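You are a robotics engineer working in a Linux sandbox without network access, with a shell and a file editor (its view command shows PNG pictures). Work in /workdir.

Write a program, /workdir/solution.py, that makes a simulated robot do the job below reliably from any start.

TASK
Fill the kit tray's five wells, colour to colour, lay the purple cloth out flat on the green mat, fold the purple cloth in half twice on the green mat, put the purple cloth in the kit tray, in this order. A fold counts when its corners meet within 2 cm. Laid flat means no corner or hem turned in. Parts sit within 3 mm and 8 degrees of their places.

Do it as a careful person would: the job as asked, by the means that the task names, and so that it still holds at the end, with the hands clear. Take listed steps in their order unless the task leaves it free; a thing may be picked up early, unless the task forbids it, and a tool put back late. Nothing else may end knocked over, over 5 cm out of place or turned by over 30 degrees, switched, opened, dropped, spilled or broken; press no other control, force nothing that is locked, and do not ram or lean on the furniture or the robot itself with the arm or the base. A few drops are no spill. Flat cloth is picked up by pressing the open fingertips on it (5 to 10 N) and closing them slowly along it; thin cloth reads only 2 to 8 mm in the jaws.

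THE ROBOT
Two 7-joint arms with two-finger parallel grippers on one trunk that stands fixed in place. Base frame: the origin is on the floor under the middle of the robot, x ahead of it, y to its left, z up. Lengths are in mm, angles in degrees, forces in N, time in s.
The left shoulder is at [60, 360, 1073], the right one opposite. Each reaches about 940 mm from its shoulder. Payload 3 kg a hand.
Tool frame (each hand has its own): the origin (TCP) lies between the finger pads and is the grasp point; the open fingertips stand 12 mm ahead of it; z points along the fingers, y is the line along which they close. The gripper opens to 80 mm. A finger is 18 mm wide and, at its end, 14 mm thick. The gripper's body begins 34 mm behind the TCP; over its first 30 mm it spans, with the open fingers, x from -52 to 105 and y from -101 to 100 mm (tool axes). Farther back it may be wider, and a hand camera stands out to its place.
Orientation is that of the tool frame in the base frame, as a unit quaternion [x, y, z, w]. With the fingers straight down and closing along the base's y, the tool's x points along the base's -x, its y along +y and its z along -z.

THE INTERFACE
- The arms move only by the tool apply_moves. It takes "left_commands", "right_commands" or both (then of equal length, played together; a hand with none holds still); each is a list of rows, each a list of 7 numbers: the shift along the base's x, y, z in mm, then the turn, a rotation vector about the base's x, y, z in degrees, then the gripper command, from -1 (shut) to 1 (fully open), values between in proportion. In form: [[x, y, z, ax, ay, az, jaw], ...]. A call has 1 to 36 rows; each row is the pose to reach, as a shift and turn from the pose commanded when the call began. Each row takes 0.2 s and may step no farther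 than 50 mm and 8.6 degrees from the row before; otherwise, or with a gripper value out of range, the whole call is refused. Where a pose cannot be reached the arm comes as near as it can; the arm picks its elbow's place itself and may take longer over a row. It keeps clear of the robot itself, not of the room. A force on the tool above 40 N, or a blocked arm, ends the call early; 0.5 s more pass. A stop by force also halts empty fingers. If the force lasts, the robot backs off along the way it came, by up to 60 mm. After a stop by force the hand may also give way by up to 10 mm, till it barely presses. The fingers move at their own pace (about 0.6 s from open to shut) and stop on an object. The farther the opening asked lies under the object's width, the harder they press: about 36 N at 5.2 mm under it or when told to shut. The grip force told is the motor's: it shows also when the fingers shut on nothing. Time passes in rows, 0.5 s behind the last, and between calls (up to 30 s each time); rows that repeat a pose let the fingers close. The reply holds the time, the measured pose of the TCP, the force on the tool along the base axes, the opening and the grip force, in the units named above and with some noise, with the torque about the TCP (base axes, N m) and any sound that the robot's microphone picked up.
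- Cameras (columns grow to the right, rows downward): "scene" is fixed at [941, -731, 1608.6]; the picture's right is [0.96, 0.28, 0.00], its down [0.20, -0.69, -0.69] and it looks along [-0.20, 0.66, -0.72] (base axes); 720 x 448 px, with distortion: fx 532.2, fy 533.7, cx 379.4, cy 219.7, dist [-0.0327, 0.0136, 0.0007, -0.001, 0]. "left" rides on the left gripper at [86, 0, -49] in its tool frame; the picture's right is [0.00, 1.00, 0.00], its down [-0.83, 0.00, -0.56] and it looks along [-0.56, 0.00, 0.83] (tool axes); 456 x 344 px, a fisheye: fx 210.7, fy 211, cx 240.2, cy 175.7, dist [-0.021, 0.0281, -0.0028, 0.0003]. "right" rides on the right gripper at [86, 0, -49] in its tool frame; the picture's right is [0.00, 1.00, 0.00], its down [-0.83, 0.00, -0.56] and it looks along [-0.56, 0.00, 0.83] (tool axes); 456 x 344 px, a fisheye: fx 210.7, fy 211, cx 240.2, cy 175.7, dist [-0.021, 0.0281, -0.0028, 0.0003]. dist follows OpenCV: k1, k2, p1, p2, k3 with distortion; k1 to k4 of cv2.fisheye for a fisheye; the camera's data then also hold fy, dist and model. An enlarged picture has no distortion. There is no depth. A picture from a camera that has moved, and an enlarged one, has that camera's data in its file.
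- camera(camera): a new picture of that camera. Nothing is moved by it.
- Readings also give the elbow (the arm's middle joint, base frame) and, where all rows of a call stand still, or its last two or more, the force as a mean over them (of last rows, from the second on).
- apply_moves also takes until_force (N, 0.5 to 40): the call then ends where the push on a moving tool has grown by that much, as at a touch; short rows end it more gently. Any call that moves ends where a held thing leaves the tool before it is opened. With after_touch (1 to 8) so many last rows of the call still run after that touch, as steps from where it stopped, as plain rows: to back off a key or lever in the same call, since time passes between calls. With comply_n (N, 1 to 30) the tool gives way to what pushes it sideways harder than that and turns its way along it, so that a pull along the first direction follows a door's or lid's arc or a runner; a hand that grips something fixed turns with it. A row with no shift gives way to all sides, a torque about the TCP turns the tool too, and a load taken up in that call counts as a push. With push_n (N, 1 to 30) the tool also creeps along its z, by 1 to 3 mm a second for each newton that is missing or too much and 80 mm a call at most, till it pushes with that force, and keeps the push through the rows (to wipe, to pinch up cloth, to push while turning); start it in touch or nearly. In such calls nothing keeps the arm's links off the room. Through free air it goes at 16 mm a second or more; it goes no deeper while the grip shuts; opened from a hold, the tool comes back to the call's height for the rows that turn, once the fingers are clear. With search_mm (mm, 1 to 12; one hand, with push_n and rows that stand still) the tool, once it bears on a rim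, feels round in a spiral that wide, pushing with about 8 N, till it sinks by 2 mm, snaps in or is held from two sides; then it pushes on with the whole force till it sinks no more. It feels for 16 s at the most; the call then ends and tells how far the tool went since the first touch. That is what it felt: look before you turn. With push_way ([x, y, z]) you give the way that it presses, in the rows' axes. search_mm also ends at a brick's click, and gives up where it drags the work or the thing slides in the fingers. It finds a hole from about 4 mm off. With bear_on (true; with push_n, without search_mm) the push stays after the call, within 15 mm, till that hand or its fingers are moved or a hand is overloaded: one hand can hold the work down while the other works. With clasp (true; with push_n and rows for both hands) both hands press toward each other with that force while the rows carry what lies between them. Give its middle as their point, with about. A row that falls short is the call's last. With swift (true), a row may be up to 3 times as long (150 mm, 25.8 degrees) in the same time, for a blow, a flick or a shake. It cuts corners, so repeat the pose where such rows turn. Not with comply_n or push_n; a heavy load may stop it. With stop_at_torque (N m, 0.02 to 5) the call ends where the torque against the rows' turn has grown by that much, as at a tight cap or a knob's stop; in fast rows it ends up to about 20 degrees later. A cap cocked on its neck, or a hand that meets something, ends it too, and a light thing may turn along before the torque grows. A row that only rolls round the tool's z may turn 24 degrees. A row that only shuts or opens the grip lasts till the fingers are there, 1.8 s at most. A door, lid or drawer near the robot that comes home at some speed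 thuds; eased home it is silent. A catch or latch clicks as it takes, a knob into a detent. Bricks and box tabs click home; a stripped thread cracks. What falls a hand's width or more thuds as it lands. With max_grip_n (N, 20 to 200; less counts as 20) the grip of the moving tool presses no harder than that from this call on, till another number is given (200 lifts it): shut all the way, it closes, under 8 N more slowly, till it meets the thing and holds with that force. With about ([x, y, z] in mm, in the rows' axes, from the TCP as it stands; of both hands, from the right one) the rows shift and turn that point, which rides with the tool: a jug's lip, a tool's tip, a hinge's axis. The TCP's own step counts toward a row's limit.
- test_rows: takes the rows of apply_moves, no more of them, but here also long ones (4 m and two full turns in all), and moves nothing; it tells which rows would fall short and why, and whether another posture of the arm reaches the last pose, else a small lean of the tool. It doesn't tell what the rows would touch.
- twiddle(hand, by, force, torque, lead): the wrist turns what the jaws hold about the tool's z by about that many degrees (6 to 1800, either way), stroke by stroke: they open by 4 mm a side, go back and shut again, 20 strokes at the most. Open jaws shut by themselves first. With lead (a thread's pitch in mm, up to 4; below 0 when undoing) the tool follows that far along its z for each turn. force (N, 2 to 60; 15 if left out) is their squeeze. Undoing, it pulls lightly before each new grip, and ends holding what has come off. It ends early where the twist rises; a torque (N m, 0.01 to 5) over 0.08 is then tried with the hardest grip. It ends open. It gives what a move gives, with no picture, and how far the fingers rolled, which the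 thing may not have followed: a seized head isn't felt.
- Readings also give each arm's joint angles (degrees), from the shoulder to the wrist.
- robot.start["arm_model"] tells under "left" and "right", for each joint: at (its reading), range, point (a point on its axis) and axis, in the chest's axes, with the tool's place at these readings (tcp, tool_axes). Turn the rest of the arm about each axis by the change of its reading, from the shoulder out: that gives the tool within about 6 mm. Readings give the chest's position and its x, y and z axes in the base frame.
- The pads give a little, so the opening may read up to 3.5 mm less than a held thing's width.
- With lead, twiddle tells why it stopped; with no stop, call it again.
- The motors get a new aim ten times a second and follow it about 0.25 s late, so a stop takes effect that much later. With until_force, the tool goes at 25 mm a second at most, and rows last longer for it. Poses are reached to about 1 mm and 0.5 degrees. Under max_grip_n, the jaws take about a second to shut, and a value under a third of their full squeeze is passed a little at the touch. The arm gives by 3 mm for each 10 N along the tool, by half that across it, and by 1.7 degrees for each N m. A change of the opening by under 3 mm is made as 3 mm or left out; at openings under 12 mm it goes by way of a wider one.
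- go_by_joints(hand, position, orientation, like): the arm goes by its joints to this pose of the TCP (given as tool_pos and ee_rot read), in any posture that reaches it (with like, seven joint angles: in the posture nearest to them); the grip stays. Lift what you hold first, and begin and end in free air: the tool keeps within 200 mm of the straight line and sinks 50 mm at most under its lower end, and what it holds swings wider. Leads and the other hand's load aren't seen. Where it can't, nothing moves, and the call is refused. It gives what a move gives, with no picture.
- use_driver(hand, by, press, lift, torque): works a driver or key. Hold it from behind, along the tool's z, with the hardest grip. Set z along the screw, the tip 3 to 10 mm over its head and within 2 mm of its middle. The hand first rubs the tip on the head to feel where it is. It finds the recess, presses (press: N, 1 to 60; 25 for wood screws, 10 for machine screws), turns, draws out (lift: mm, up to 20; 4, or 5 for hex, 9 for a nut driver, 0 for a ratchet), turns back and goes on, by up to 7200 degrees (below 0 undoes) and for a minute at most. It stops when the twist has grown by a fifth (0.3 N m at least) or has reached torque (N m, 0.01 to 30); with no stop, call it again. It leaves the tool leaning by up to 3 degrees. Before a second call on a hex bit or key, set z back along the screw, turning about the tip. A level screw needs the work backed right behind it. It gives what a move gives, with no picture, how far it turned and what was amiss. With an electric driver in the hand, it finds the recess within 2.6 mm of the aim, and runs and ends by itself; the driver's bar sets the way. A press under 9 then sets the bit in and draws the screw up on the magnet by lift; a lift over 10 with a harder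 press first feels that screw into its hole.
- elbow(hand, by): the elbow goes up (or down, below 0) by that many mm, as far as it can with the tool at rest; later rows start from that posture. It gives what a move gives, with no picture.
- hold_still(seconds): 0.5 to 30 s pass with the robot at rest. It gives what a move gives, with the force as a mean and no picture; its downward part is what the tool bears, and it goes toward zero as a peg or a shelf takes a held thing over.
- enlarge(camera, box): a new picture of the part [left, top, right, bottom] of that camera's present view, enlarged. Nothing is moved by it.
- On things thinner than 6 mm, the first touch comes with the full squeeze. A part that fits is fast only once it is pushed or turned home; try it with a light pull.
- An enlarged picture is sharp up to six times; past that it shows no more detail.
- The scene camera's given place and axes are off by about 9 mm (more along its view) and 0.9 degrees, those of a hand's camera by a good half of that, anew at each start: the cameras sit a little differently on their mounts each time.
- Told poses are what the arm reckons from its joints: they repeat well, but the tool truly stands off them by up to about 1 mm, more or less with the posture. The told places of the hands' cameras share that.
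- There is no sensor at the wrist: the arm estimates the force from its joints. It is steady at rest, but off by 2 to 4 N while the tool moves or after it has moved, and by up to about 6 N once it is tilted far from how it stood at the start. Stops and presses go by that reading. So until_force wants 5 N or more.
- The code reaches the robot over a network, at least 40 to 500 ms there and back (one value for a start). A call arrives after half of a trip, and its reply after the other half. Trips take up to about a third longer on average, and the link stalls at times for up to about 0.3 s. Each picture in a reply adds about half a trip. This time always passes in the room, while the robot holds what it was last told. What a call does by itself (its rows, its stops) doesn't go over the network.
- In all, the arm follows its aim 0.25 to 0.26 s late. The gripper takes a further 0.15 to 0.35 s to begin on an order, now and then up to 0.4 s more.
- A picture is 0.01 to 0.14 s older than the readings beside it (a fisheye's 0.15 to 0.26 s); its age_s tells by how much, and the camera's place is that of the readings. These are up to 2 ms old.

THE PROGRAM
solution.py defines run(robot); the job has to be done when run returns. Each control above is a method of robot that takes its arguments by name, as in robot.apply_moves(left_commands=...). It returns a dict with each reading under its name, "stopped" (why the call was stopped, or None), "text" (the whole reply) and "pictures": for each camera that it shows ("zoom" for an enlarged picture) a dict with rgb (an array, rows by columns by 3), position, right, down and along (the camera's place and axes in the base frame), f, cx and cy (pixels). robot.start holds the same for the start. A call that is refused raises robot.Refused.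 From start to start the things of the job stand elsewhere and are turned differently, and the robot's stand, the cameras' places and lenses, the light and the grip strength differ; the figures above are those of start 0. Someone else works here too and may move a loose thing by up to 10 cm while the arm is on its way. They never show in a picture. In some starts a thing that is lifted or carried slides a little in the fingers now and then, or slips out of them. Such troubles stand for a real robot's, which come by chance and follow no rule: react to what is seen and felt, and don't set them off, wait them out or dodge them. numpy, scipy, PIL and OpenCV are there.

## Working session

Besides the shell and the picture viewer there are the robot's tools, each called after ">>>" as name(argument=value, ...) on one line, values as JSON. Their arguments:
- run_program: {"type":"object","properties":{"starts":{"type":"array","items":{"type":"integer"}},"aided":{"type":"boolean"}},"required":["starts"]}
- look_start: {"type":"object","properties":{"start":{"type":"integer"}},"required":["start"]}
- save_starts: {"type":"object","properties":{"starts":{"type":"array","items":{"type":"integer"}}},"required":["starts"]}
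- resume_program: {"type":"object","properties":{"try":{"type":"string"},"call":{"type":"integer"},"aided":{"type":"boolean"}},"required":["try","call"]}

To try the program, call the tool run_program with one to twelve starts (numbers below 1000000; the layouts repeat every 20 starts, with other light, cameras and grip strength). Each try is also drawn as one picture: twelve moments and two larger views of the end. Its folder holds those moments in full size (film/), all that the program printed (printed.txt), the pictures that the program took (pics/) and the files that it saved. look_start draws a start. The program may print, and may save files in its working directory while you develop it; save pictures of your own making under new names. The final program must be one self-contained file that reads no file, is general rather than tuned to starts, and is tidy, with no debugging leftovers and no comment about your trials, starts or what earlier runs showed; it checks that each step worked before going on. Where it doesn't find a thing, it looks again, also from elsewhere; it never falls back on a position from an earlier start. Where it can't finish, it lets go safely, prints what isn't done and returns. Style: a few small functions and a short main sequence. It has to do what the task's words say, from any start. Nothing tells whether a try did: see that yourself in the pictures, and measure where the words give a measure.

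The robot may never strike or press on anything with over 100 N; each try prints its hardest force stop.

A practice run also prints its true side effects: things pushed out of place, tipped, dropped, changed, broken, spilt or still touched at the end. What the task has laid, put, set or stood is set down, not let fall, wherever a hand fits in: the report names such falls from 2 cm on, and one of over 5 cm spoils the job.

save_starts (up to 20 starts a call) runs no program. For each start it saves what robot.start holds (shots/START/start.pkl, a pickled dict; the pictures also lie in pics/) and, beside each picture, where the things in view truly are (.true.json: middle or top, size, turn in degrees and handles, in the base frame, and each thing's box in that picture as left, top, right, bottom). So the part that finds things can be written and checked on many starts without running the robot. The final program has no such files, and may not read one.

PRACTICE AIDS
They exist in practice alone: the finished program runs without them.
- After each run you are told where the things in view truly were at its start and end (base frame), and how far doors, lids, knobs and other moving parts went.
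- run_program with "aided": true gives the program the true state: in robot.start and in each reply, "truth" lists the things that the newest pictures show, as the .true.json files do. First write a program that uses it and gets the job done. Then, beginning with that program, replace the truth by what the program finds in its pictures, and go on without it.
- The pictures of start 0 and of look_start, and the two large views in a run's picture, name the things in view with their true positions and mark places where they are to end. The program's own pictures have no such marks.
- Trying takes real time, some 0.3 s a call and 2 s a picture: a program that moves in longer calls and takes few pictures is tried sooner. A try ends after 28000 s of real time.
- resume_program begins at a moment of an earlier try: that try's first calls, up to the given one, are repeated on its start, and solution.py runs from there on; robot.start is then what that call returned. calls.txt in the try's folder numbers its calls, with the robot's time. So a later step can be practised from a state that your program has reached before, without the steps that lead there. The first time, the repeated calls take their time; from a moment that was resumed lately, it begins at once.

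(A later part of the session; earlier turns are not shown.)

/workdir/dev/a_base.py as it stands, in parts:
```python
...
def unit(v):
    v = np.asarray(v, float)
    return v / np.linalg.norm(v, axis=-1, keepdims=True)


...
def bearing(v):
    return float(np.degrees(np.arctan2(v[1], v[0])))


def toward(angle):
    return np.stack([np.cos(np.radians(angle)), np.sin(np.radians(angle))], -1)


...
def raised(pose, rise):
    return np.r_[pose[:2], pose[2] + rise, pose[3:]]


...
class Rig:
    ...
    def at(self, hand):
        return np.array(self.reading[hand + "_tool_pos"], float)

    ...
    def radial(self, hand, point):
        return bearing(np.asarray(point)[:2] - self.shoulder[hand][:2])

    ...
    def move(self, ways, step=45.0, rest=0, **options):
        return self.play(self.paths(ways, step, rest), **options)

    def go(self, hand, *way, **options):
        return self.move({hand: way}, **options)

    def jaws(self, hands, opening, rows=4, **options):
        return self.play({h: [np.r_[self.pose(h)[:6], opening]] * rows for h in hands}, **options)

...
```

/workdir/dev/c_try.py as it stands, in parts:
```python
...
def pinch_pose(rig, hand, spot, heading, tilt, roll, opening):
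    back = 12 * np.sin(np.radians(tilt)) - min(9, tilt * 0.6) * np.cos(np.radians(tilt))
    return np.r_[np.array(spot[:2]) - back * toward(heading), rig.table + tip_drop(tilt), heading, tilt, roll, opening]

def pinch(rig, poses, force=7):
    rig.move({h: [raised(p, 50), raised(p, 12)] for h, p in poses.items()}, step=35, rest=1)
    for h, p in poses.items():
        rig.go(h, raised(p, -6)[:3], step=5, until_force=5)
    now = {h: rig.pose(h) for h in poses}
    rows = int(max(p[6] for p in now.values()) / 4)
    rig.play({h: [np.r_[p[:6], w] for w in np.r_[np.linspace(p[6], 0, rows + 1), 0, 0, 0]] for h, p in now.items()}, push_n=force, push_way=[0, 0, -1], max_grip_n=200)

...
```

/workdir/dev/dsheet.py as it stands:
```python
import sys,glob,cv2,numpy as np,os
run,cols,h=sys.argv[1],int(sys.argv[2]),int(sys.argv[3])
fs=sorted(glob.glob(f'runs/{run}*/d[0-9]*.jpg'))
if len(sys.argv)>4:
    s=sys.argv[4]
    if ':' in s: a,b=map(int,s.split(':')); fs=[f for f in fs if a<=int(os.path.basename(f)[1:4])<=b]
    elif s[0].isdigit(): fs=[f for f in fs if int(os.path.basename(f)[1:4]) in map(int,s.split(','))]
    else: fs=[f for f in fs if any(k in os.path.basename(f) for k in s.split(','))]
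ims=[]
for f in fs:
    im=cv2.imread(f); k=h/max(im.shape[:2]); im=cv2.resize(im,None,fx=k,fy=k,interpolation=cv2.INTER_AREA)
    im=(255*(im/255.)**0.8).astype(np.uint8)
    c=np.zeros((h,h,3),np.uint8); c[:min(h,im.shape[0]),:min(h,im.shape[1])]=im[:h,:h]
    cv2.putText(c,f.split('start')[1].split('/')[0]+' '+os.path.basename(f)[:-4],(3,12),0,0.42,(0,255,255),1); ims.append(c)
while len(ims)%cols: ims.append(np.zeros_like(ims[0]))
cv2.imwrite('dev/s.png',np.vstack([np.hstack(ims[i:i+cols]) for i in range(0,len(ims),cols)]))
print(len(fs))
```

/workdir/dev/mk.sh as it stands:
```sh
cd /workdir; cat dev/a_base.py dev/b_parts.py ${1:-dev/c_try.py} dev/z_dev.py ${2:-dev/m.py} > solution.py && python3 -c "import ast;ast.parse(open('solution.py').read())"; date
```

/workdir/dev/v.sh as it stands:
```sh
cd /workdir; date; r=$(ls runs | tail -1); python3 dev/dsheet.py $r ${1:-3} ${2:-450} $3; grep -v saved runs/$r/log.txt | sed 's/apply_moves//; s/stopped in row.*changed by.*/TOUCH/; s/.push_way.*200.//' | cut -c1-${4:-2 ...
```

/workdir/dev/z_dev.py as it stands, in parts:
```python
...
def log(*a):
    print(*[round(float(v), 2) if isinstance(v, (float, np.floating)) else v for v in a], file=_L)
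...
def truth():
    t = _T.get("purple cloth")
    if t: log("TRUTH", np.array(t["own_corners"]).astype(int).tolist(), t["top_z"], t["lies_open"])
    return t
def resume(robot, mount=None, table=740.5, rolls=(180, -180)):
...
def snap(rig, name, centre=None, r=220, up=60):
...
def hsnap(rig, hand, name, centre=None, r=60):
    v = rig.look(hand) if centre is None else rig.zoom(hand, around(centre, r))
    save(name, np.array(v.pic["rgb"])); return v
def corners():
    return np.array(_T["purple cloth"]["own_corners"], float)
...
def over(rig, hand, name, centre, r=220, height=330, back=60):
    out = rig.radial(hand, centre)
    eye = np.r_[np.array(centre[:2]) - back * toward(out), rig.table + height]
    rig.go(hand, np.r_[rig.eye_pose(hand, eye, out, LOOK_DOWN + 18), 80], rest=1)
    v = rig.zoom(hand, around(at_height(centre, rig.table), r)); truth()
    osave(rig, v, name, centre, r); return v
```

View /workdir/dev/s.png

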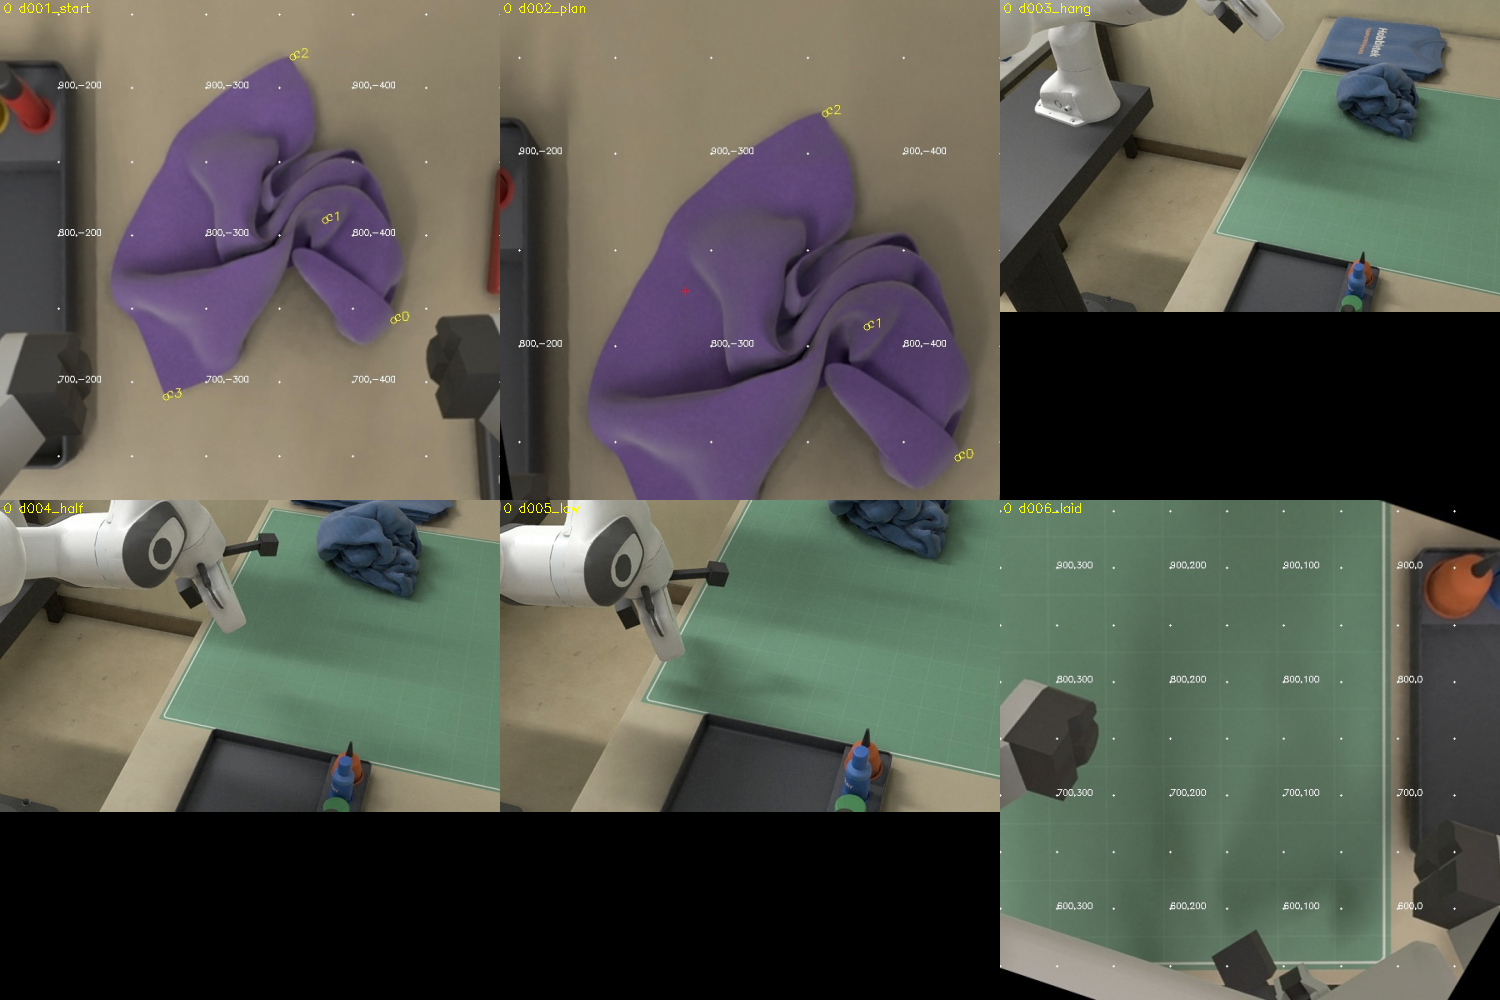

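```bash
cd /workdir && cat > dev/m.py <<'E'
def run(robot):
    rig = resume(robot, {"right": [-0.85, 3.86, -9.58, -0.41, -0.13, -0.04]})
    rig.go("right", [800, -385, 880, -55, 10, -180, 76], rest=1)
    rig.go("right", [800, -385, 810], step=20)
    rig.go("right", [800, -385, 752], step=8, until_force=7)
    rig.jaws(["right"], 0, rows=7, max_grip_n=200)
    rig.go("right", rig.at("right") + [0, 0, 40], [780, -350, 950, -45, 15], [720, -300, 1100, -10, 20], step=35, rest=3)
    snap(rig, "hang", [720, -300], 150, 380)
    rig.go("right", [600, 0, 1100, 40, 25], [600, 100, 1050, 50, 25], step=35, rest=3)
    snap(rig, "hang", [600, 100], 150, 350)
    rig.go("right", [630, 120, 980, 50, 25], [690, 130, 900, 48, 28], step=25, rest=2)
    snap(rig, "half", [680, 150], 180, 200)
    rig.go("right", [750, 130, 800, 45, 32], step=25, rest=2)
    snap(rig, "low", [680, 150], 180, 100)
    rig.jaws(["right"], 70)
    rig.go("right", rig.at("right") + [-30, -30, 100], [600, -250, 1000, 0, 34])
    over(rig, "left", "laid", [700, 130], 220, 400, 0)
E
sh dev/mk.sh
```

```text
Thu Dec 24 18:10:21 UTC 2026
```

>>> resume_program(try="008_start0", call=130, aided=true)

```text
start 0: the program ran to its end; ended at 235 s after 19 calls; force stops 0; side effects: none; picture: runs/019_start0/film.png
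truly, at the start (base frame, mm): air bulb middle [661.0, -312.0, 784.0], turned -93.0 degrees; pocket spray middle [574.0, -82.0, 790.0], turned -85.0 degrees; gel pot middle [602.0, -9.0, 763.0], turned -107.0 degrees; key brush middle [567.0, -243.0, 781.0], turned -90.0 degrees; lens pen middle [606.0, -135.0, 773.0], turned -105.0 degrees; purple cloth middle [796.0, -354.0, 760.0], its own corners [[742.0, -428.0, 742.0], [810.0, -381.0, 741.0], [921.0, -359.0, 741.0], [690.0, -273.0, 741.0]], 31% lying open; green mat top [885.0, 360.0, 740.0], turned -90.0 degrees; kit tray top [745.0, -110.0, 744.0], turned -90.0 degrees; kit tray middle [776.0, -110.0, 753.0], turned -90.0 degrees; portable drive middle [660.0, -510.0, 748.0], turned -86.0 degrees
truly, at the end (base frame, mm): air bulb middle [871.0, -35.0, 788.0], turned -46.0 degrees; pocket spray middle [871.0, -82.0, 794.0], turned -65.0 degrees; gel pot middle [872.0, -123.0, 767.0], turned -28.0 degrees; key brush middle [871.0, -164.0, 785.0], turned -50.0 degrees; lens pen middle [871.0, -196.0, 777.0], turned -117.0 degrees; purple cloth middle [725.0, 123.0, 761.0], its own corners [[807.0, 123.0, 741.0], [748.0, 150.0, 744.0], [695.0, 229.0, 741.0], [711.0, 51.0, 741.0]], 27% lying open; green mat top [885.0, 360.0, 740.0], turned -90.0 degrees; kit tray top [745.0, -110.0, 744.0], turned -90.0 degrees; kit tray middle [776.0, -110.0, 753.0], turned -90.0 degrees; portable drive middle [660.0, -510.0, 748.0], turned -86.0 degrees; usb hub middle [800.0, -510.0, 749.0], turned -95.0 degrees; flat mailing box left front ear middle [643.0, -601.0, 741.0], turned to -0.0 degrees (shut 90.0, open 0.0)
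truly, parts that move: flat mailing box left front ear turns from 90 (shut) to 0 (open) degrees: -0 at the start, -0 to -0 on the way, -0 at the end; flat mailing box left side turns from 90 (shut) to 0 (open) degrees: 0 at the start, 0 to 0 on the way, 0 at the end; flat mailing box left back ear turns from 90 (shut) to 0 (open) degrees: 0 at the start, 0 to 0 on the way, 0 at the end; flat mailing box left lid wing turns from 90 (shut) to 0 (open) degrees: 0 at the start, 0 to 0 on the way, 0 at the end; flat mailing box back wall turns from 90 (shut) to 0 (open) degrees: -0 at the start, -0 to -0 on the way, -0 at the end
```

```bash
cd /workdir && sh dev/v.sh 3 450 1:99 110
```

```text
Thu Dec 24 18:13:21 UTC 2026
5
resumed {'left': array([ 499.9 ,  380.3 , 1059.8 ,   -0.  ,   33.92,  180.  ,   80.  ]), 'right': array([ 649.
#3 t=204.4 (4s)   r:[800.0, -386.0, 880.0] F[-0.3, 0.4, 0.5] w76.8 g0.1 q[-35, 56, 49, 80, -55, 61, -98]  
#4 t=206.2 (2s)   r:[800.1, -384.6, 810.0] F[0.6, -0.6, 1.3] w76.8 g0.0 q[-32, 62, 44, 79, -58, 56, -96]  
#5 t=209.5 (8s)  {'until_force': 7} r:[800.8, -385.1, 758.8] F[-0.1, -0.3, 2.9] w75.8 g0.1 q[-30, 67, 42, 75, 
#6 t=213.3 (18s)  {'max_grip_n': 200} r:[800.6, -385.3, 761.4] F[-0.7, -1.0, 9.0] w9.3 g35.2 q[-30, 67, 42, 76
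#7 t=217.1 (19s)   r:[719.0, -299.9, 1096.3] F[0.6, -0.5, -1.0] w8.1 g30.2 q[-60, 32, 78, 105, -48, 55, -136] 
TRUTH [[725, -347, 1064], [724, -300, 1077], [759, -271, 975], [662, -332, 983]] 1128.0 0.15
#10 t=221.6 (25s)   r:[600.8, 100.2, 1050.0] F[1.9, 0.1, -1.6] w8.0 g30.3 q[-20, 45, 73, 101, -56, 47, -159]  
TRUTH [[647, 82, 1020], [605, 106, 1031], [598, 152, 928], [598, 29, 932]] 1083.0 0.15
#12 t=224.7 (20s)   r:[689.3, 130.2, 900.0] F[2.6, -0.4, -1.1] w8.0 g29.6 q[-3, 64, 56, 81, -67, 38, -160]  
TRUTH [[736, 111, 871], [694, 137, 882], [688, 186, 779], [685, 61, 779]] 933.0 0.15
#14 t=227.3 (14s)   r:[750.2, 129.5, 800.2] F[0.6, -0.2, -0.5] w7.9 g29.9 q[5, 80, 49, 60, -68, 30, -164]  
TRUTH [[797, 110, 772], [757, 137, 782], [696, 228, 741], [712, 52, 741]] 834.0 0.23
#16 t=228.9 (8s)   r:[750.2, 129.4, 800.0] F[0.9, -0.2, 0.0] w69.7 g0.1 q[5, 80, 49, 60, -68, 30, -164]  
#17 t=232.2 (5s)   r:[599.6, -249.5, 1000.1] F[1.2, 1.5, 1.4] w69.7 g0.1 q[-62, -4, 70, 144, -26, 3, -145]  
#18 t=235.1 (3s)   l:[687.1, 135.1, 1043.2] F[-2.1, 0.6, -2.1] w80.0 g0.2 q[1, 16, 10, 110, -113, -5, -74]  
TRUTH [[807, 123, 741], [748, 150, 744], [695, 229, 741], [711, 51, 741]] 807.0 0.27
```

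View /workdir/dev/s.png

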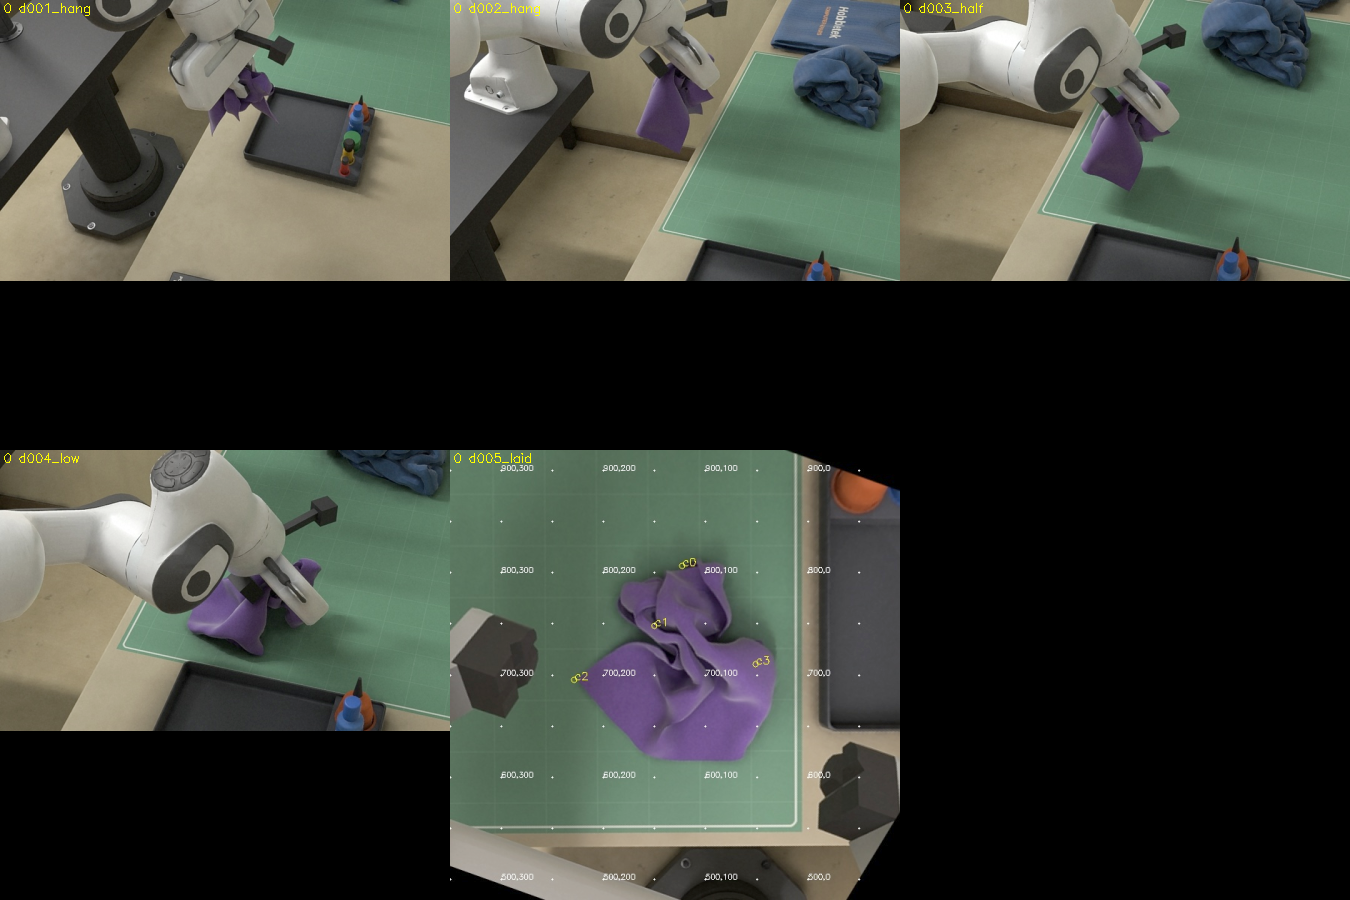

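```bash
cd /workdir && tail -22 runs/019_start0/calls.txt | cut -c1-150; cat > dev/m.py <<'E'
def run(robot):
    rig = resume(robot, {"right": [-0.85, 3.86, -9.58, -0.41, -0.13, -0.04]})
    rig.opening["right"] = 0
    rig.go("right", [480, 130, 950, 50, 20], [470, 130, 815, 50, 15], step=35, rest=2)
    snap(rig, "edge", [520, 130], 150, 100)
    rig.go("right", [600, 140, 815, 50, 20], step=25, rest=1)
    snap(rig, "half", [600, 150], 150, 100)
    rig.go("right", [745, 150, 805, 45, 33], step=25, rest=2)
    snap(rig, "low", [680, 150], 180, 100)
    rig.jaws(["right"], 70)
    rig.go("right", rig.at("right") + [-30, -30, 100], [600, -250, 1000, 0, 34])
    over(rig, "left", "laid", [700, 130], 220, 400, 0)
E
sh dev/mk.sh
```

```text
128 198.4 s apply_moves
129 198.5 s enlarge
130 200.6 s apply_moves
131 200.7 s camera
132 200.8 s camera
133 204.4 s apply_moves
134 206.2 s apply_moves
135 209.5 s apply_moves
136 213.3 s apply_moves
137 217.1 s apply_moves
138 217.2 s camera
139 217.3 s enlarge
140 221.6 s apply_moves
141 221.7 s enlarge
142 224.7 s apply_moves
143 224.9 s enlarge
144 227.3 s apply_moves
145 227.4 s enlarge
146 228.9 s apply_moves
147 232.2 s apply_moves
148 235.1 s apply_moves
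149 235.2 s enlarge
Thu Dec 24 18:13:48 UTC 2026
```

>>> resume_program(try="019_start0", call=140, aided=true)

```text
start 0: the program ran to its end; ended at 239 s after 13 calls; force stops 0; side effects: none; picture: runs/020_start0/film.png
truly, at the start (base frame, mm): air bulb middle [661.0, -312.0, 784.0], turned -93.0 degrees; pocket spray middle [574.0, -82.0, 790.0], turned -85.0 degrees; gel pot middle [602.0, -9.0, 763.0], turned -107.0 degrees; key brush middle [567.0, -243.0, 781.0], turned -90.0 degrees; lens pen middle [606.0, -135.0, 773.0], turned -105.0 degrees; purple cloth middle [796.0, -354.0, 760.0], its own corners [[742.0, -428.0, 742.0], [810.0, -381.0, 741.0], [921.0, -359.0, 741.0], [690.0, -273.0, 741.0]], 31% lying open; green mat top [885.0, 360.0, 740.0], turned -90.0 degrees; kit tray top [745.0, -110.0, 744.0], turned -90.0 degrees; kit tray middle [776.0, -110.0, 753.0], turned -90.0 degrees; portable drive middle [660.0, -510.0, 748.0], turned -86.0 degrees
truly, at the end (base frame, mm): air bulb middle [871.0, -35.0, 788.0], turned -46.0 degrees; pocket spray middle [871.0, -82.0, 794.0], turned -65.0 degrees; gel pot middle [872.0, -123.0, 767.0], turned -28.0 degrees; key brush middle [871.0, -164.0, 785.0], turned -50.0 degrees; lens pen middle [871.0, -196.0, 777.0], turned -117.0 degrees; purple cloth middle [722.0, 139.0, 760.0], its own corners [[801.0, 156.0, 741.0], [749.0, 163.0, 745.0], [617.0, 183.0, 741.0], [625.0, 86.0, 741.0]], 26% lying open; green mat top [885.0, 360.0, 740.0], turned -90.0 degrees; kit tray top [745.0, -110.0, 744.0], turned -90.0 degrees; kit tray middle [776.0, -110.0, 753.0], turned -90.0 degrees; portable drive middle [660.0, -510.0, 748.0], turned -86.0 degrees; usb hub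 middle [800.0, -510.0, 749.0], turned -95.0 degrees; flat mailing box left front ear middle [643.0, -601.0, 741.0], turned to -0.0 degrees (shut 90.0, open 0.0)
truly, parts that move: flat mailing box left front ear turns from 90 (shut) to 0 (open) degrees: -0 at the start, -0 to -0 on the way, -0 at the end; flat mailing box left side turns from 90 (shut) to 0 (open) degrees: 0 at the start, 0 to 0 on the way, 0 at the end; flat mailing box left back ear turns from 90 (shut) to 0 (open) degrees: 0 at the start, 0 to 0 on the way, 0 at the end; flat mailing box left lid wing turns from 90 (shut) to 0 (open) degrees: 0 at the start, 0 to 0 on the way, 0 at the end; flat mailing box back wall turns from 90 (shut) to 0 (open) degrees: -0 at the start, -0 to -0 on the way, -0 at the end
```

```bash
cd /workdir && sh dev/v.sh 4 400 1:99 90
```

```text
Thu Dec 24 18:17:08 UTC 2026
4
resumed {'left': array([ 499.9 ,  380.3 , 1059.8 ,   -0.  ,   33.92,  180.  ,   80.  ]), '
#3 t=225.1 (16s)   r:[469.8, 130.0, 815.4] F[1.6, -0.8, -1.8] w7.9 g29.6 q[-3, 54, 54, 111
TRUTH [[513, 108, 783], [472, 133, 795], [465, 167, 691], [465, 59, 705]] 847.0 0.14
#6 t=227.8 (13s)   r:[599.6, 139.8, 814.8] F[1.1, -0.1, -1.2] w7.9 g29.6 q[-1, 64, 52, 91,
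TRUTH [[644, 120, 784], [603, 145, 795], [530, 185, 704], [516, 75, 738]] 847.0 0.16
#8 t=230.5 (16s)   r:[745.2, 150.1, 804.5] F[0.8, -0.4, -1.6] w7.9 g29.8 q[7, 81, 50, 57, 
TRUTH [[792, 131, 776], [752, 157, 786], [618, 183, 741], [627, 87, 741]] 838.0 0.2
#10 t=232.0 (6s)   r:[745.1, 149.9, 805.1] F[1.0, 0.1, -0.1] w69.7 g0.1 q[8, 81, 49, 58, -
#11 t=235.6 (4s)   r:[600.4, -249.5, 999.8] F[1.0, 0.2, 1.3] w69.7 g0.1 q[-61, -3, 69, 144
#12 t=238.4 (3s)   l:[686.4, 134.7, 1043.2] F[-1.2, -0.3, -1.5] w80.0 g0.0 q[0, 16, 11, 11
TRUTH [[801, 156, 741], [749, 163, 745], [617, 183, 741], [625, 86, 741]] 802.0 0.26
```

View /workdir/dev/s.png

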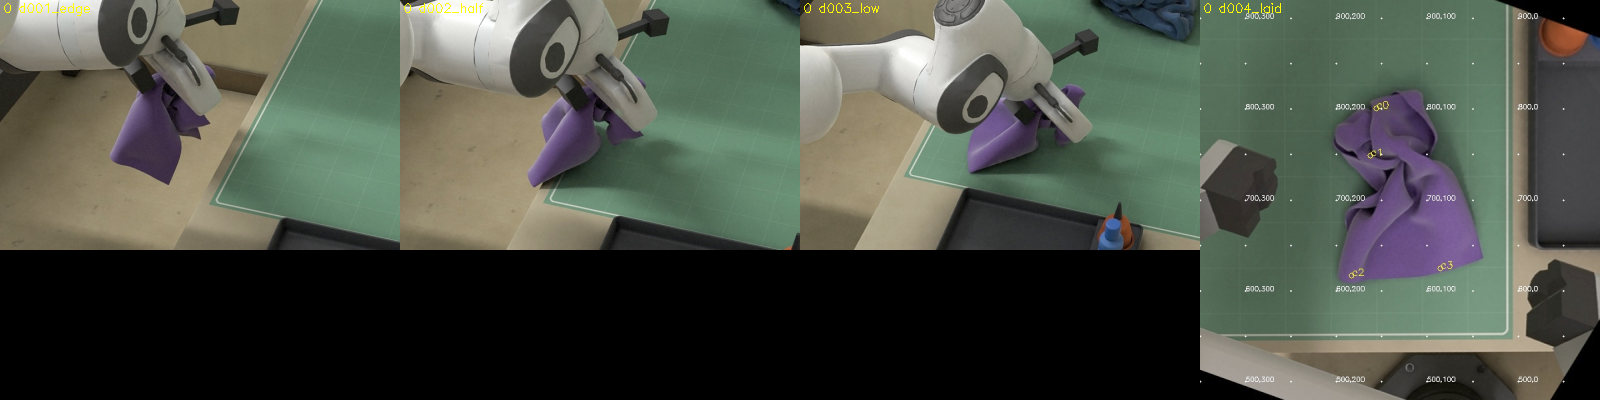

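```bash
cd /workdir && for r in 010 011 012 013 014 015 016; do echo $r $(ls runs/${r}_start0 | grep '^d0' | tr '\n' ' '); done
```

```text
010 d001_s0.jpg d002_hang.jpg d003_hang.jpg d004_laid.jpg d005_over.jpg d006_s3.jpg
011 d001_s0.jpg d002_s2.jpg d003_over.jpg d004_s3.jpg
012 d001_s0.jpg d002_s2.jpg d003_over.jpg d004_s3.jpg
013 d001_s0.jpg d002_s2.jpg d003_over.jpg d004_s3.jpg
014 d001_s0.jpg d002_before.jpg d003_held.jpg d004_before.jpg d005_held.jpg d006_before.jpg d007_held.jpg d008_before.jpg d009_held.jpg d010_before.jpg d011_held.jpg d012_before.jpg d013_held.jpg d014_before.jpg d015_held.jpg d016_before.jpg d017_held.jpg
015 d001_s0.jpg d002_over.jpg d003_pinched.jpg d004_lifted.jpg
016 d001_s0.jpg d002_over.jpg d003_pinched.jpg d004_lifted.jpg d005_over mat.jpg
```

```bash
cd /workdir && python3 dev/dsheet.py 010 4 420 2:5; grep -v saved runs/010_start0/log.txt | cut -c1-100 | tail -22
```

```text
4
resumed {'left': array([ 499.9 ,  380.3 , 1059.8 ,   -0.  ,   33.92,  180.  ,   80.  ]), 'right': ar
TRUTH [[742, -428, 742], [810, -381, 741], [921, -359, 741], [690, -273, 741]] 803.0 0.31
#5 t=204.8 (3s) apply_moves  r:[700.4, -290.9, 764.3] F[1.4, 0.2, 0.6] w29.8 g0.1 q[-37, 59, 48, 99,
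#6 t=206.4 (3s) apply_moves {'until_force': 5} r:[699.9, -290.8, 754.4] F[1.0, -0.4, 1.7] w29.8 g0.1
#7 t=210.8 (10s) apply_moves {'push_n': 7, 'push_way': [0, 0, -1], 'max_grip_n': 200} r:[700.9, -290
#8 t=215.4 (15s) apply_moves  r:[718.9, -320.7, 1196.9] F[0.3, 0.7, -0.1] w1.6 g36.6 q[-67, 34, 89, 
TRUTH [[716, -378, 947], [771, -256, 822], [689, -311, 913], [712, -312, 1172]] 1190.0 0.15
#10 t=216.6 (2s) apply_moves  l:[499.9, 380.5, 1059.8] F[0.2, 1.8, -1.9] w80.0 g0.0 q[18, -31, -27, 
#11 t=221.4 (13s) apply_moves  r:[820.0, 90.1, 1200.0] F[2.3, 1.1, -1.2] w1.6 g35.8 q[6, 57, 58, 45,
TRUTH [[838, 35, 959], [840, 166, 834], [790, 83, 924], [819, 102, 1177]] 1202.0 0.14
#13 t=227.5 (21s) apply_moves  r:[564.9, 329.7, 760.2] F[0.8, 0.0, -0.1] w1.6 g35.7 q[30, 85, 45, 50
TRUTH [[720, 143, 759], [816, 189, 741], [730, 163, 741], [573, 321, 741]] 789.0 0.35
#15 t=229.0 (3s) apply_moves  r:[564.9, 329.6, 760.2] F[1.2, 0.4, -0.9] w34.6 g0.1 q[30, 85, 45, 50,
#16 t=233.5 (6s) apply_moves  r:[560.1, -199.2, 999.8] F[1.3, -0.4, 0.6] w79.8 g0.0 q[-21, -6, 38, 1
#17 t=235.7 (3s) apply_moves  l:[639.4, 209.5, 1040.0] F[-2.2, 0.0, -1.3] w80.0 g0.0 q[25, 1, -13, 1
TRUTH [[721, 142, 760], [816, 189, 741], [730, 163, 741], [578, 319, 747]] 786.0 0.35
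```

View /workdir/dev/s.png

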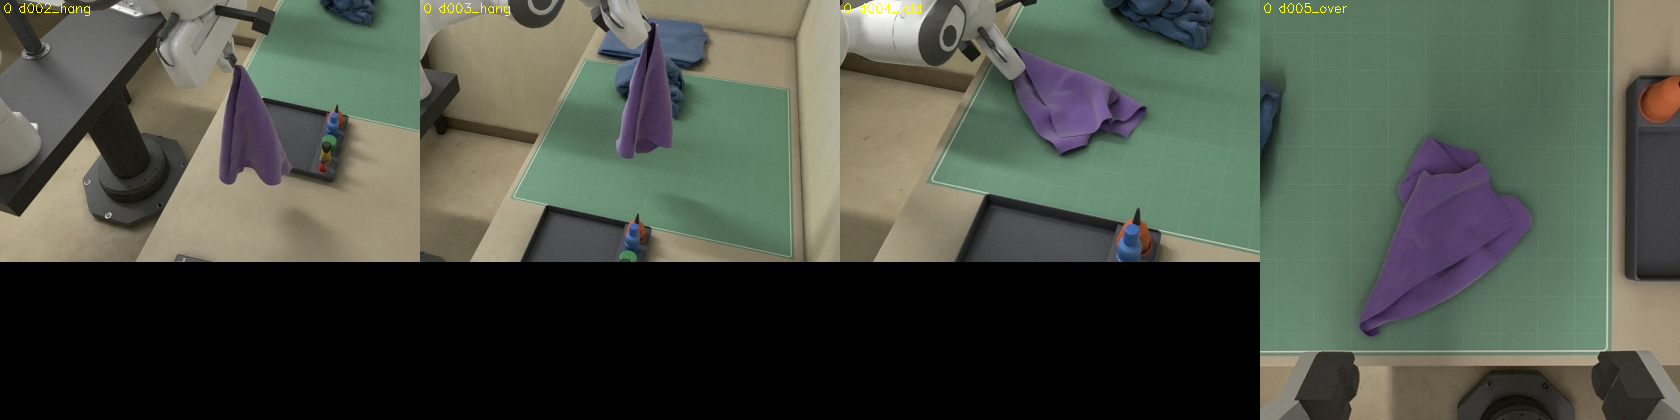

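```bash
cd /workdir && for r in 011 012 013 015 016; do echo == $r; grep -v saved runs/${r}_start0/log.txt | grep -v resumed | sed 's/apply_moves//; s/{[^}]*}//; s/ F\[[^]]*\]//g; s/ q\[[^]]*\]//g; s/ t=[0-9.]* ([0-9]*s)//' | cut -c1-110 | head -9; done; python3 dev/dsheet.py 01[1235] 4 400 over
```

```text
== 011
TRUTH [[742, -428, 742], [810, -381, 741], [921, -359, 741], [690, -273, 741]] 803.0 0.31
#5   r:[707.1, -282.6, 766.4] w19.9 g0.1  
#6   r:[707.1, -281.5, 757.1] w19.8 g0.1 stopped in row 5 (right hand): the force on the tool changed by as mu
#7   r:[707.4, -282.5, 755.5] w0.0 g28.0  
#8   r:[594.8, -300.2, 755.6] w0.0 g27.6  
TRUTH [[742, -428, 742], [810, -381, 741], [921, -359, 741], [691, -269, 741]] 803.0 0.31
#10   r:[595.3, -297.4, 756.9] w24.2 g0.1  
#11   r:[679.2, -342.6, 997.9] w78.0 g0.1  
TRUTH [[742, -428, 742], [810, -381, 741], [921, -359, 741], [691, -269, 741]] 803.0 0.31
== 012
TRUTH [[742, -428, 742], [810, -381, 741], [921, -359, 741], [690, -273, 741]] 803.0 0.31
#5   r:[713.5, -287.0, 766.7] w31.8 g0.1  
#6   r:[713.7, -286.3, 757.7] w31.8 g0.1 stopped in row 5 (right hand): the force on the tool changed by as mu
#7   r:[713.9, -287.0, 755.4] w0.0 g28.0  
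#8   r:[595.2, -299.9, 758.1] w0.0 g27.6  
TRUTH [[742, -429, 742], [810, -381, 741], [921, -359, 741], [693, -266, 741]] 803.0 0.31
#10   r:[595.0, -299.8, 758.0] w25.0 g0.0  
#11   r:[680.1, -340.2, 1000.7] w80.0 g0.1  
TRUTH [[742, -429, 742], [810, -381, 741], [921, -359, 741], [693, -266, 741]] 803.0 0.31
== 013
TRUTH [[742, -428, 742], [810, -381, 741], [921, -359, 741], [690, -273, 741]] 803.0 0.31
#5   r:[706.5, -285.5, 766.0] w19.9 g0.1  
#6   r:[707.9, -285.4, 756.1] w19.9 g0.0 stopped in row 5 (right hand): the force on the tool changed by as mu
#7   r:[707.4, -284.6, 755.8] w0.0 g27.7  
#8   r:[594.9, -299.9, 757.2] w0.0 g28.3  
TRUTH [[742, -429, 742], [810, -381, 741], [922, -356, 741], [683, -276, 741]] 803.0 0.31
#10   r:[595.0, -299.9, 757.2] w25.0 g0.0  
#11   r:[679.8, -340.8, 1001.0] w77.8 g0.0  
TRUTH [[742, -429, 742], [810, -381, 741], [922, -356, 741], [683, -276, 741]] 803.0 0.31
== 015
#3   r:[669.7, -260.8, 859.7] w59.8 g0.1  
TRUTH [[742, -428, 742], [810, -381, 741], [921, -359, 741], [690, -273, 741]] 803.0 0.31
corner_pose right [ 690. -273.  741.] -23.0 [ 720.92 -286.12  754.9   -23.     15.   -180.     36.  ]
#7   r:[721.0, -285.8, 767.1] w37.6 g0.0  
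#8   r:[721.7, -285.6, 756.2] w34.6 g0.1 stopped in row 6 (right hand): the force on the tool changed by as mu
#9   r:[721.6, -285.6, 755.9] w1.9 g36.2  
#10   r:[629.6, -312.4, 756.6] w1.9 g35.9  
#11   r:[629.6, -312.5, 756.6] w29.9 g0.0  
#12   r:[700.4, -340.7, 980.2] w79.8 g0.0  
== 016
#3   r:[670.1, -261.0, 860.1] w59.8 g0.1  
TRUTH [[742, -428, 742], [810, -381, 741], [921, -359, 741], [690, -273, 741]] 803.0 0.31
corner_pose right [ 690. -273.  741.] -23.0 [ 720.92 -286.12  754.9   -23.     15.   -180.     36.  ]
#7   r:[720.9, -286.0, 766.5] w37.6 g0.0  
#8   r:[721.1, -284.6, 756.2] w34.6 g0.1 stopped in row 5 (right hand): the force on the tool changed by as mu
#9   r:[721.4, -285.5, 755.9] w1.9 g35.6  
#10   r:[594.7, -250.3, 757.8] w1.8 g35.5  
#11   r:[594.9, -250.3, 757.2] w29.8 g0.0  
#12   r:[699.9, -340.0, 980.7] w77.5 g0.1  
4
```

View /workdir/dev/s.png

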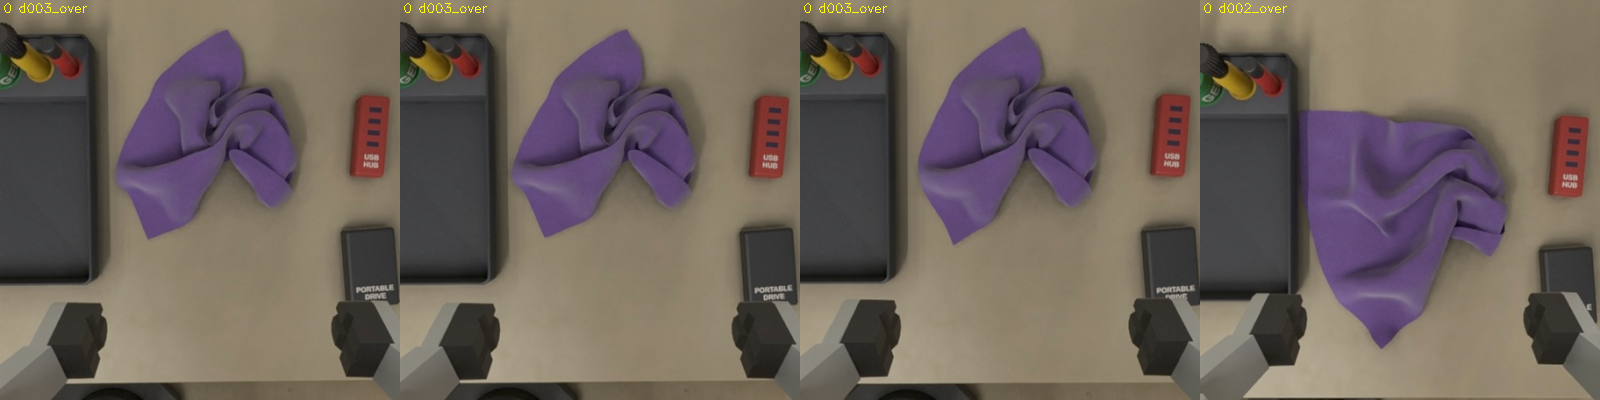

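```bash
cd /workdir && cat > dev/m.py <<'E'
def run(robot):
    rig = resume(robot, {"right": [-0.85, 3.86, -9.58, -0.41, -0.13, -0.04]})
    # hem from (852,-272) to (800,-245)
    hem = bearing([-52, 27]); spot = np.array([822, -256]) + 17 * toward(hem + 90)
    p = pinch_pose(rig, "right", spot, hem + 90 - 360, 0, -180, 44)
    log(p)
    rig.go("right", raised(p, 120))
    pinch(rig, {"right": p})
    rig.go("right", rig.at("right") + [0, 0, 30], [780, -320, 950, -70, 10], [700, -300, 1150, -10, 25], step=35, rest=1)
    rig.move({"right": [[600, 60, 1220, 35, 30]], "left": [[500, 400, 1000, -60, 90, 180, 80]]}, step=35, rest=5)
    snap(rig, "hang", [600, 60], 150, 450)
    hsnap(rig, "left", "side")
    rig.go("left", [380, 200, 1000, -30, 90], rest=1)
    hsnap(rig, "left", "side")
    truth()
    rig.go("left", [500, 420, 1060, 0, 34], rest=1)
    rig.go("right", [570, 300, 1110, 50, 42], step=35, rest=3)
    rig.go("right", [600, 200, 1020, 45, 30], [640, 20, 880, 35, 25], step=25, rest=2)
    snap(rig, "half", [620, 200], 180, 200)
    over(rig, "left", "laid", [640, 250], 220, 400, 0)
E
sh dev/mk.sh
```

```text
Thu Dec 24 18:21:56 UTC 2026
```

>>> resume_program(try="008_start0", call=130, aided=true)

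```text
start 0: the program ran to its end; ended at 238 s after 19 calls; force stops 0; side effects: kit cloth is still touched; picture: runs/021_start0/film.png
truly, at the start (base frame, mm): air bulb middle [661.0, -312.0, 784.0], turned -93.0 degrees; pocket spray middle [574.0, -82.0, 790.0], turned -85.0 degrees; gel pot middle [602.0, -9.0, 763.0], turned -107.0 degrees; key brush middle [567.0, -243.0, 781.0], turned -90.0 degrees; lens pen middle [606.0, -135.0, 773.0], turned -105.0 degrees; purple cloth middle [796.0, -354.0, 760.0], its own corners [[742.0, -428.0, 742.0], [810.0, -381.0, 741.0], [921.0, -359.0, 741.0], [690.0, -273.0, 741.0]], 31% lying open; green mat top [885.0, 360.0, 740.0], turned -90.0 degrees; kit tray top [745.0, -110.0, 744.0], turned -90.0 degrees; kit tray middle [776.0, -110.0, 753.0], turned -90.0 degrees; portable drive middle [660.0, -510.0, 748.0], turned -86.0 degrees
truly, at the end (base frame, mm): air bulb middle [871.0, -35.0, 788.0], turned -46.0 degrees; pocket spray middle [871.0, -82.0, 794.0], turned -65.0 degrees; gel pot middle [872.0, -123.0, 767.0], turned -28.0 degrees; key brush middle [871.0, -164.0, 785.0], turned -50.0 degrees; lens pen middle [871.0, -196.0, 777.0], turned -117.0 degrees; purple cloth middle [653.0, 109.0, 781.0], its own corners [[658.0, 160.0, 741.0], [605.0, 249.0, 753.0], [670.0, -4.0, 745.0], [641.0, 59.0, 743.0]], 24% lying open; green mat top [885.0, 360.0, 740.0], turned -90.0 degrees; kit tray top [745.0, -110.0, 744.0], turned -90.0 degrees; kit tray middle [776.0, -110.0, 753.0], turned -90.0 degrees; blue t-shirt middle [804.0, 554.0, 786.0], its own corners (two of the hem, then the upper outer ends) [[902.0, 510.0, 742.0], [870.0, 529.0, 741.0], [901.0, 593.0, 770.0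], [900.0, 579.0, 744.0]], the middle of its top edge [745.0, 575.0, 819.0], 12% lying open
truly, parts that move: flat mailing box left front ear turns from 90 (shut) to 0 (open) degrees: -0 at the start, -0 to -0 on the way, -0 at the end; flat mailing box left side turns from 90 (shut) to 0 (open) degrees: 0 at the start, 0 to 0 on the way, 0 at the end; flat mailing box left back ear turns from 90 (shut) to 0 (open) degrees: 0 at the start, 0 to 0 on the way, 0 at the end; flat mailing box left lid wing turns from 90 (shut) to 0 (open) degrees: 0 at the start, 0 to 0 on the way, 0 at the end
```

```bash
cd /workdir && sh dev/v.sh 3 450 1:99 130
```

```text
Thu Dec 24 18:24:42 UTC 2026
5
resumed {'left': array([ 499.9 ,  380.3 , 1059.8 ,   -0.  ,   33.92,  180.  ,   80.  ]), 'right': array([ 649.5 , -249.7 , 1000.2 
[ 814.17 -271.09  753.   -117.44    0.   -180.     44.  ]
#3 t=206.8 (8s)   r:[814.9, -272.0, 872.9] F[0.8, -0.7, 0.5] w43.8 g0.1 q[-20, 61, 44, 66, -42, 67, -38]  
#4 t=208.7 (3s)   r:[813.7, -270.4, 765.2] F[0.5, -0.2, 0.3] w43.8 g0.1 q[-17, 71, 39, 63, -44, 59, -38]  
#5 t=210.4 (4s)  {'until_force': 5} r:[813.9, -271.0, 754.3] F[0.9, 0.6, 1.7] w43.8 g0.1 q[-17, 72, 40, 62, -46, 59, -38] TOUCH
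#6 t=214.2 (12s)  {'push_n': 7,  r:[814.4, -270.8, 754.0] F[-0.8, 1.1, 8.1] w2.5 g24.3 q[-17, 72, 40, 62, -46, 58, -37]  
#7 t=219.2 (19s)   r:[699.3, -300.1, 1145.1] F[0.7, 1.2, 1.2] w2.5 g24.5 q[-73, 26, 89, 110, -46, 52, -134]  
#8 t=224.1 (18s)   l:[500.0, 395.3, 1004.2] F[-0.6, -1.3, -0.6] w80.0 g0.1 q[78, -81, -104, 125, -163, -32, -114] r:[602.6, 51.6, 
TRUTH [[650, 5, 932], [623, 119, 953], [570, 4, 1113], [599, 64, 1081]] 1226.0 0.14
#12 t=226.2 (6s)   l:[426.9, 279.8, 1003.3] F[1.0, 0.9, -0.9] w80.0 g0.2 q[60, -98, -115, 159, -163, 2, -133]  {'left hand out of 
TRUTH [[654, 5, 933], [621, 125, 954], [567, 6, 1112], [597, 66, 1082]] 1226.0 0.15
#14 t=227.6 (3s)   l:[433.7, 291.5, 1007.4] F[-1.9, -0.9, -0.7] w80.0 g0.0 q[59, -94, -111, 161, -159, 6, -131]  {'left hand out o
#15 t=230.7 (11s)   r:[569.4, 300.8, 1110.1] F[0.9, -0.7, -1.7] w2.6 g24.6 q[12, 51, 60, 74, -67, 40, -145]  
#16 t=235.1 (13s)   r:[640.2, 20.2, 879.8] F[3.0, -0.1, 0.4] w2.6 g25.1 q[-15, 48, 51, 106, -71, 29, -137]  
TRUTH [[658, 160, 741], [605, 249, 753], [670, -4, 745], [640, 58, 743]] 886.0 0.24
#18 t=238.1 (8s)   l:[626.0, 252.6, 1042.9] F[-1.0, -0.3, -0.5] w80.0 g0.0 q[98, -72, -83, 138, -119, 50, -113]  
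TRUTH [[658, 160, 741], [605, 249, 753], [671, -4, 745], [641, 59, 743]] 886.0 0.24
```

View /workdir/dev/s.png

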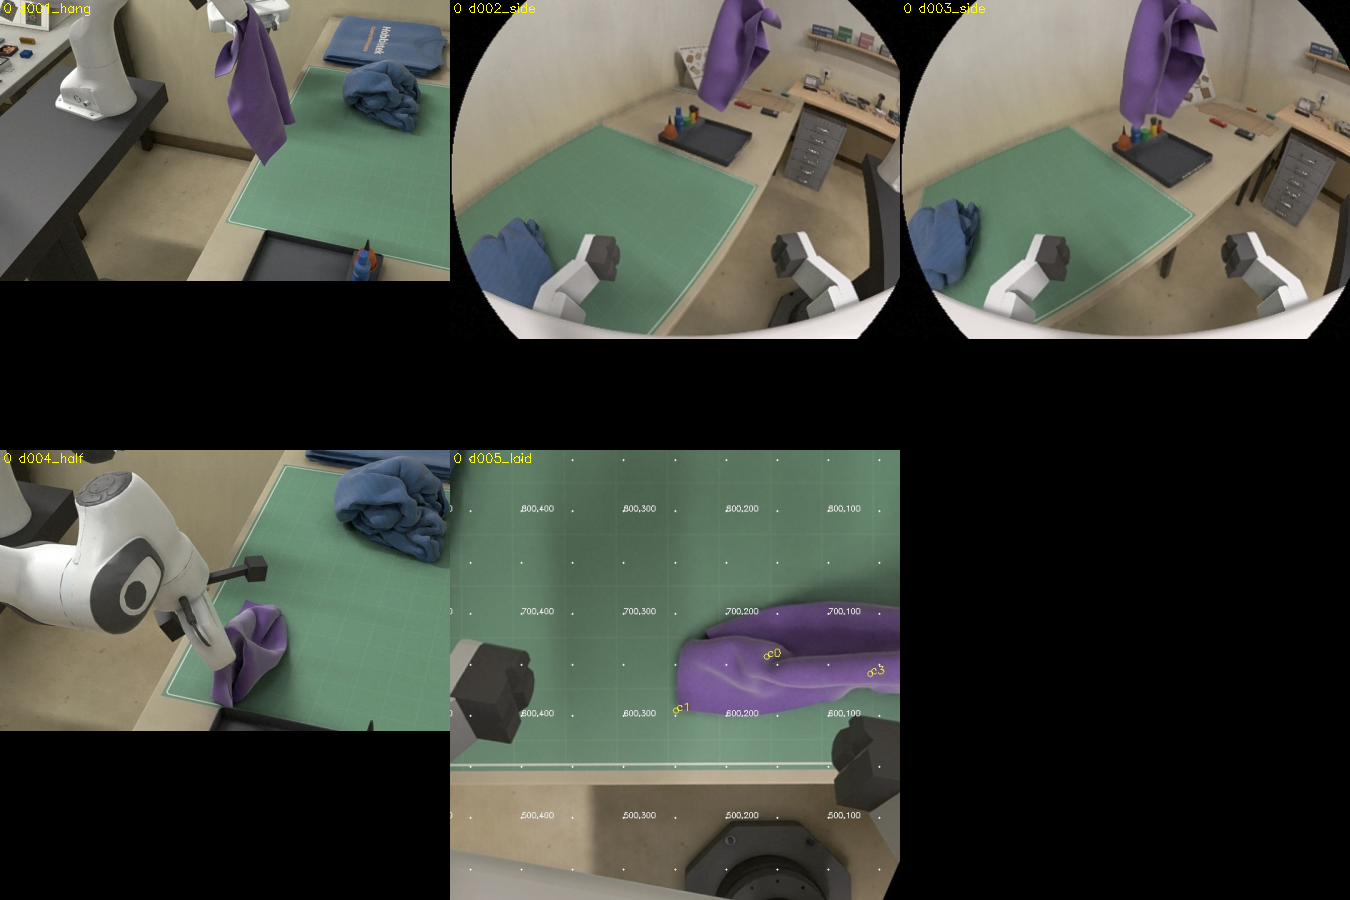

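```bash
cd /workdir && cat > dev/m.py <<'E'
def run(robot):
    rig = resume(robot, {"right": [-0.85, 3.86, -9.58, -0.41, -0.13, -0.04]})
    rig.opening["right"] = 0
    rig.move({"right": [[650, 0, 1220, 35, 30]], "left": [[500, 330, 1000, -20, 30, 0, 80]]}, step=35, rest=3)
    rig.go("left", [560, 230, 930, -55, 50], rest=3)
    hsnap(rig, "left", "side")
    rig.go("left", [440, 30, 930, -15, 50], rest=1)
    hsnap(rig, "left", "side")
    truth()
    c = corners(); tip = min(c, key=lambda p: p[2] - 0.3 * (p[:2] - [650, 0]) @ toward(148))
    up = unit(rig.at("right") - tip); h = rig.radial("left", tip)
    g = tip + 25 * up + np.r_[6 * toward(h), 0]
    rig.go("left", np.r_[g - np.r_[90 * toward(h), 10], h, 65], rest=1)
    hsnap(rig, "left", "near")
    rig.go("left", g, step=20, rest=1)
    hsnap(rig, "left", "at")
    rig.jaws(["left"], 0, rows=5, max_grip_n=200)
    hsnap(rig, "left", "shut"); truth()
    rig.move({"left": [[600, 240, 1000, -25, 45], [600, 280, 1090, -25, 35]], "right": [[620, 20, 1170, 35, 30], [600, 40, 1090, 35, 30]]}, step=30, rest=1)
    snap(rig, "two", [600, 160], 150, 380)
    rig.move({"left": [[600, 330, 1090]], "right": [[600, -10, 1090]]}, step=5, until_force=5)
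    snap(rig, "taut", [600, 160], 150, 380)
    l, r = rig.at("left")[1], rig.at("right")[1]; half = (l - r) / 2 - 6; y = 170
    rig.move({"left": [[500, y + half, 1060, -25, 30], [560, y + half, 1000], [780, y + half, 820, -25, 20]],
              "right": [[500, y - half, 1060, 35, 25], [560, y - half, 1000], [780, y - half, 820, 30, 30]]}, step=25, rest=1)
    snap(rig, "laid", [680, 170], 180, 100)
    rig.jaws(["right"], 40)
    rig.go("right", rig.at("right") + [-20, -30, 100])
    over(rig, "right", "laid", [660, 150], 220, 350, 120)
E
sh dev/mk.sh
```

```text
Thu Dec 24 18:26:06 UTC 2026
```

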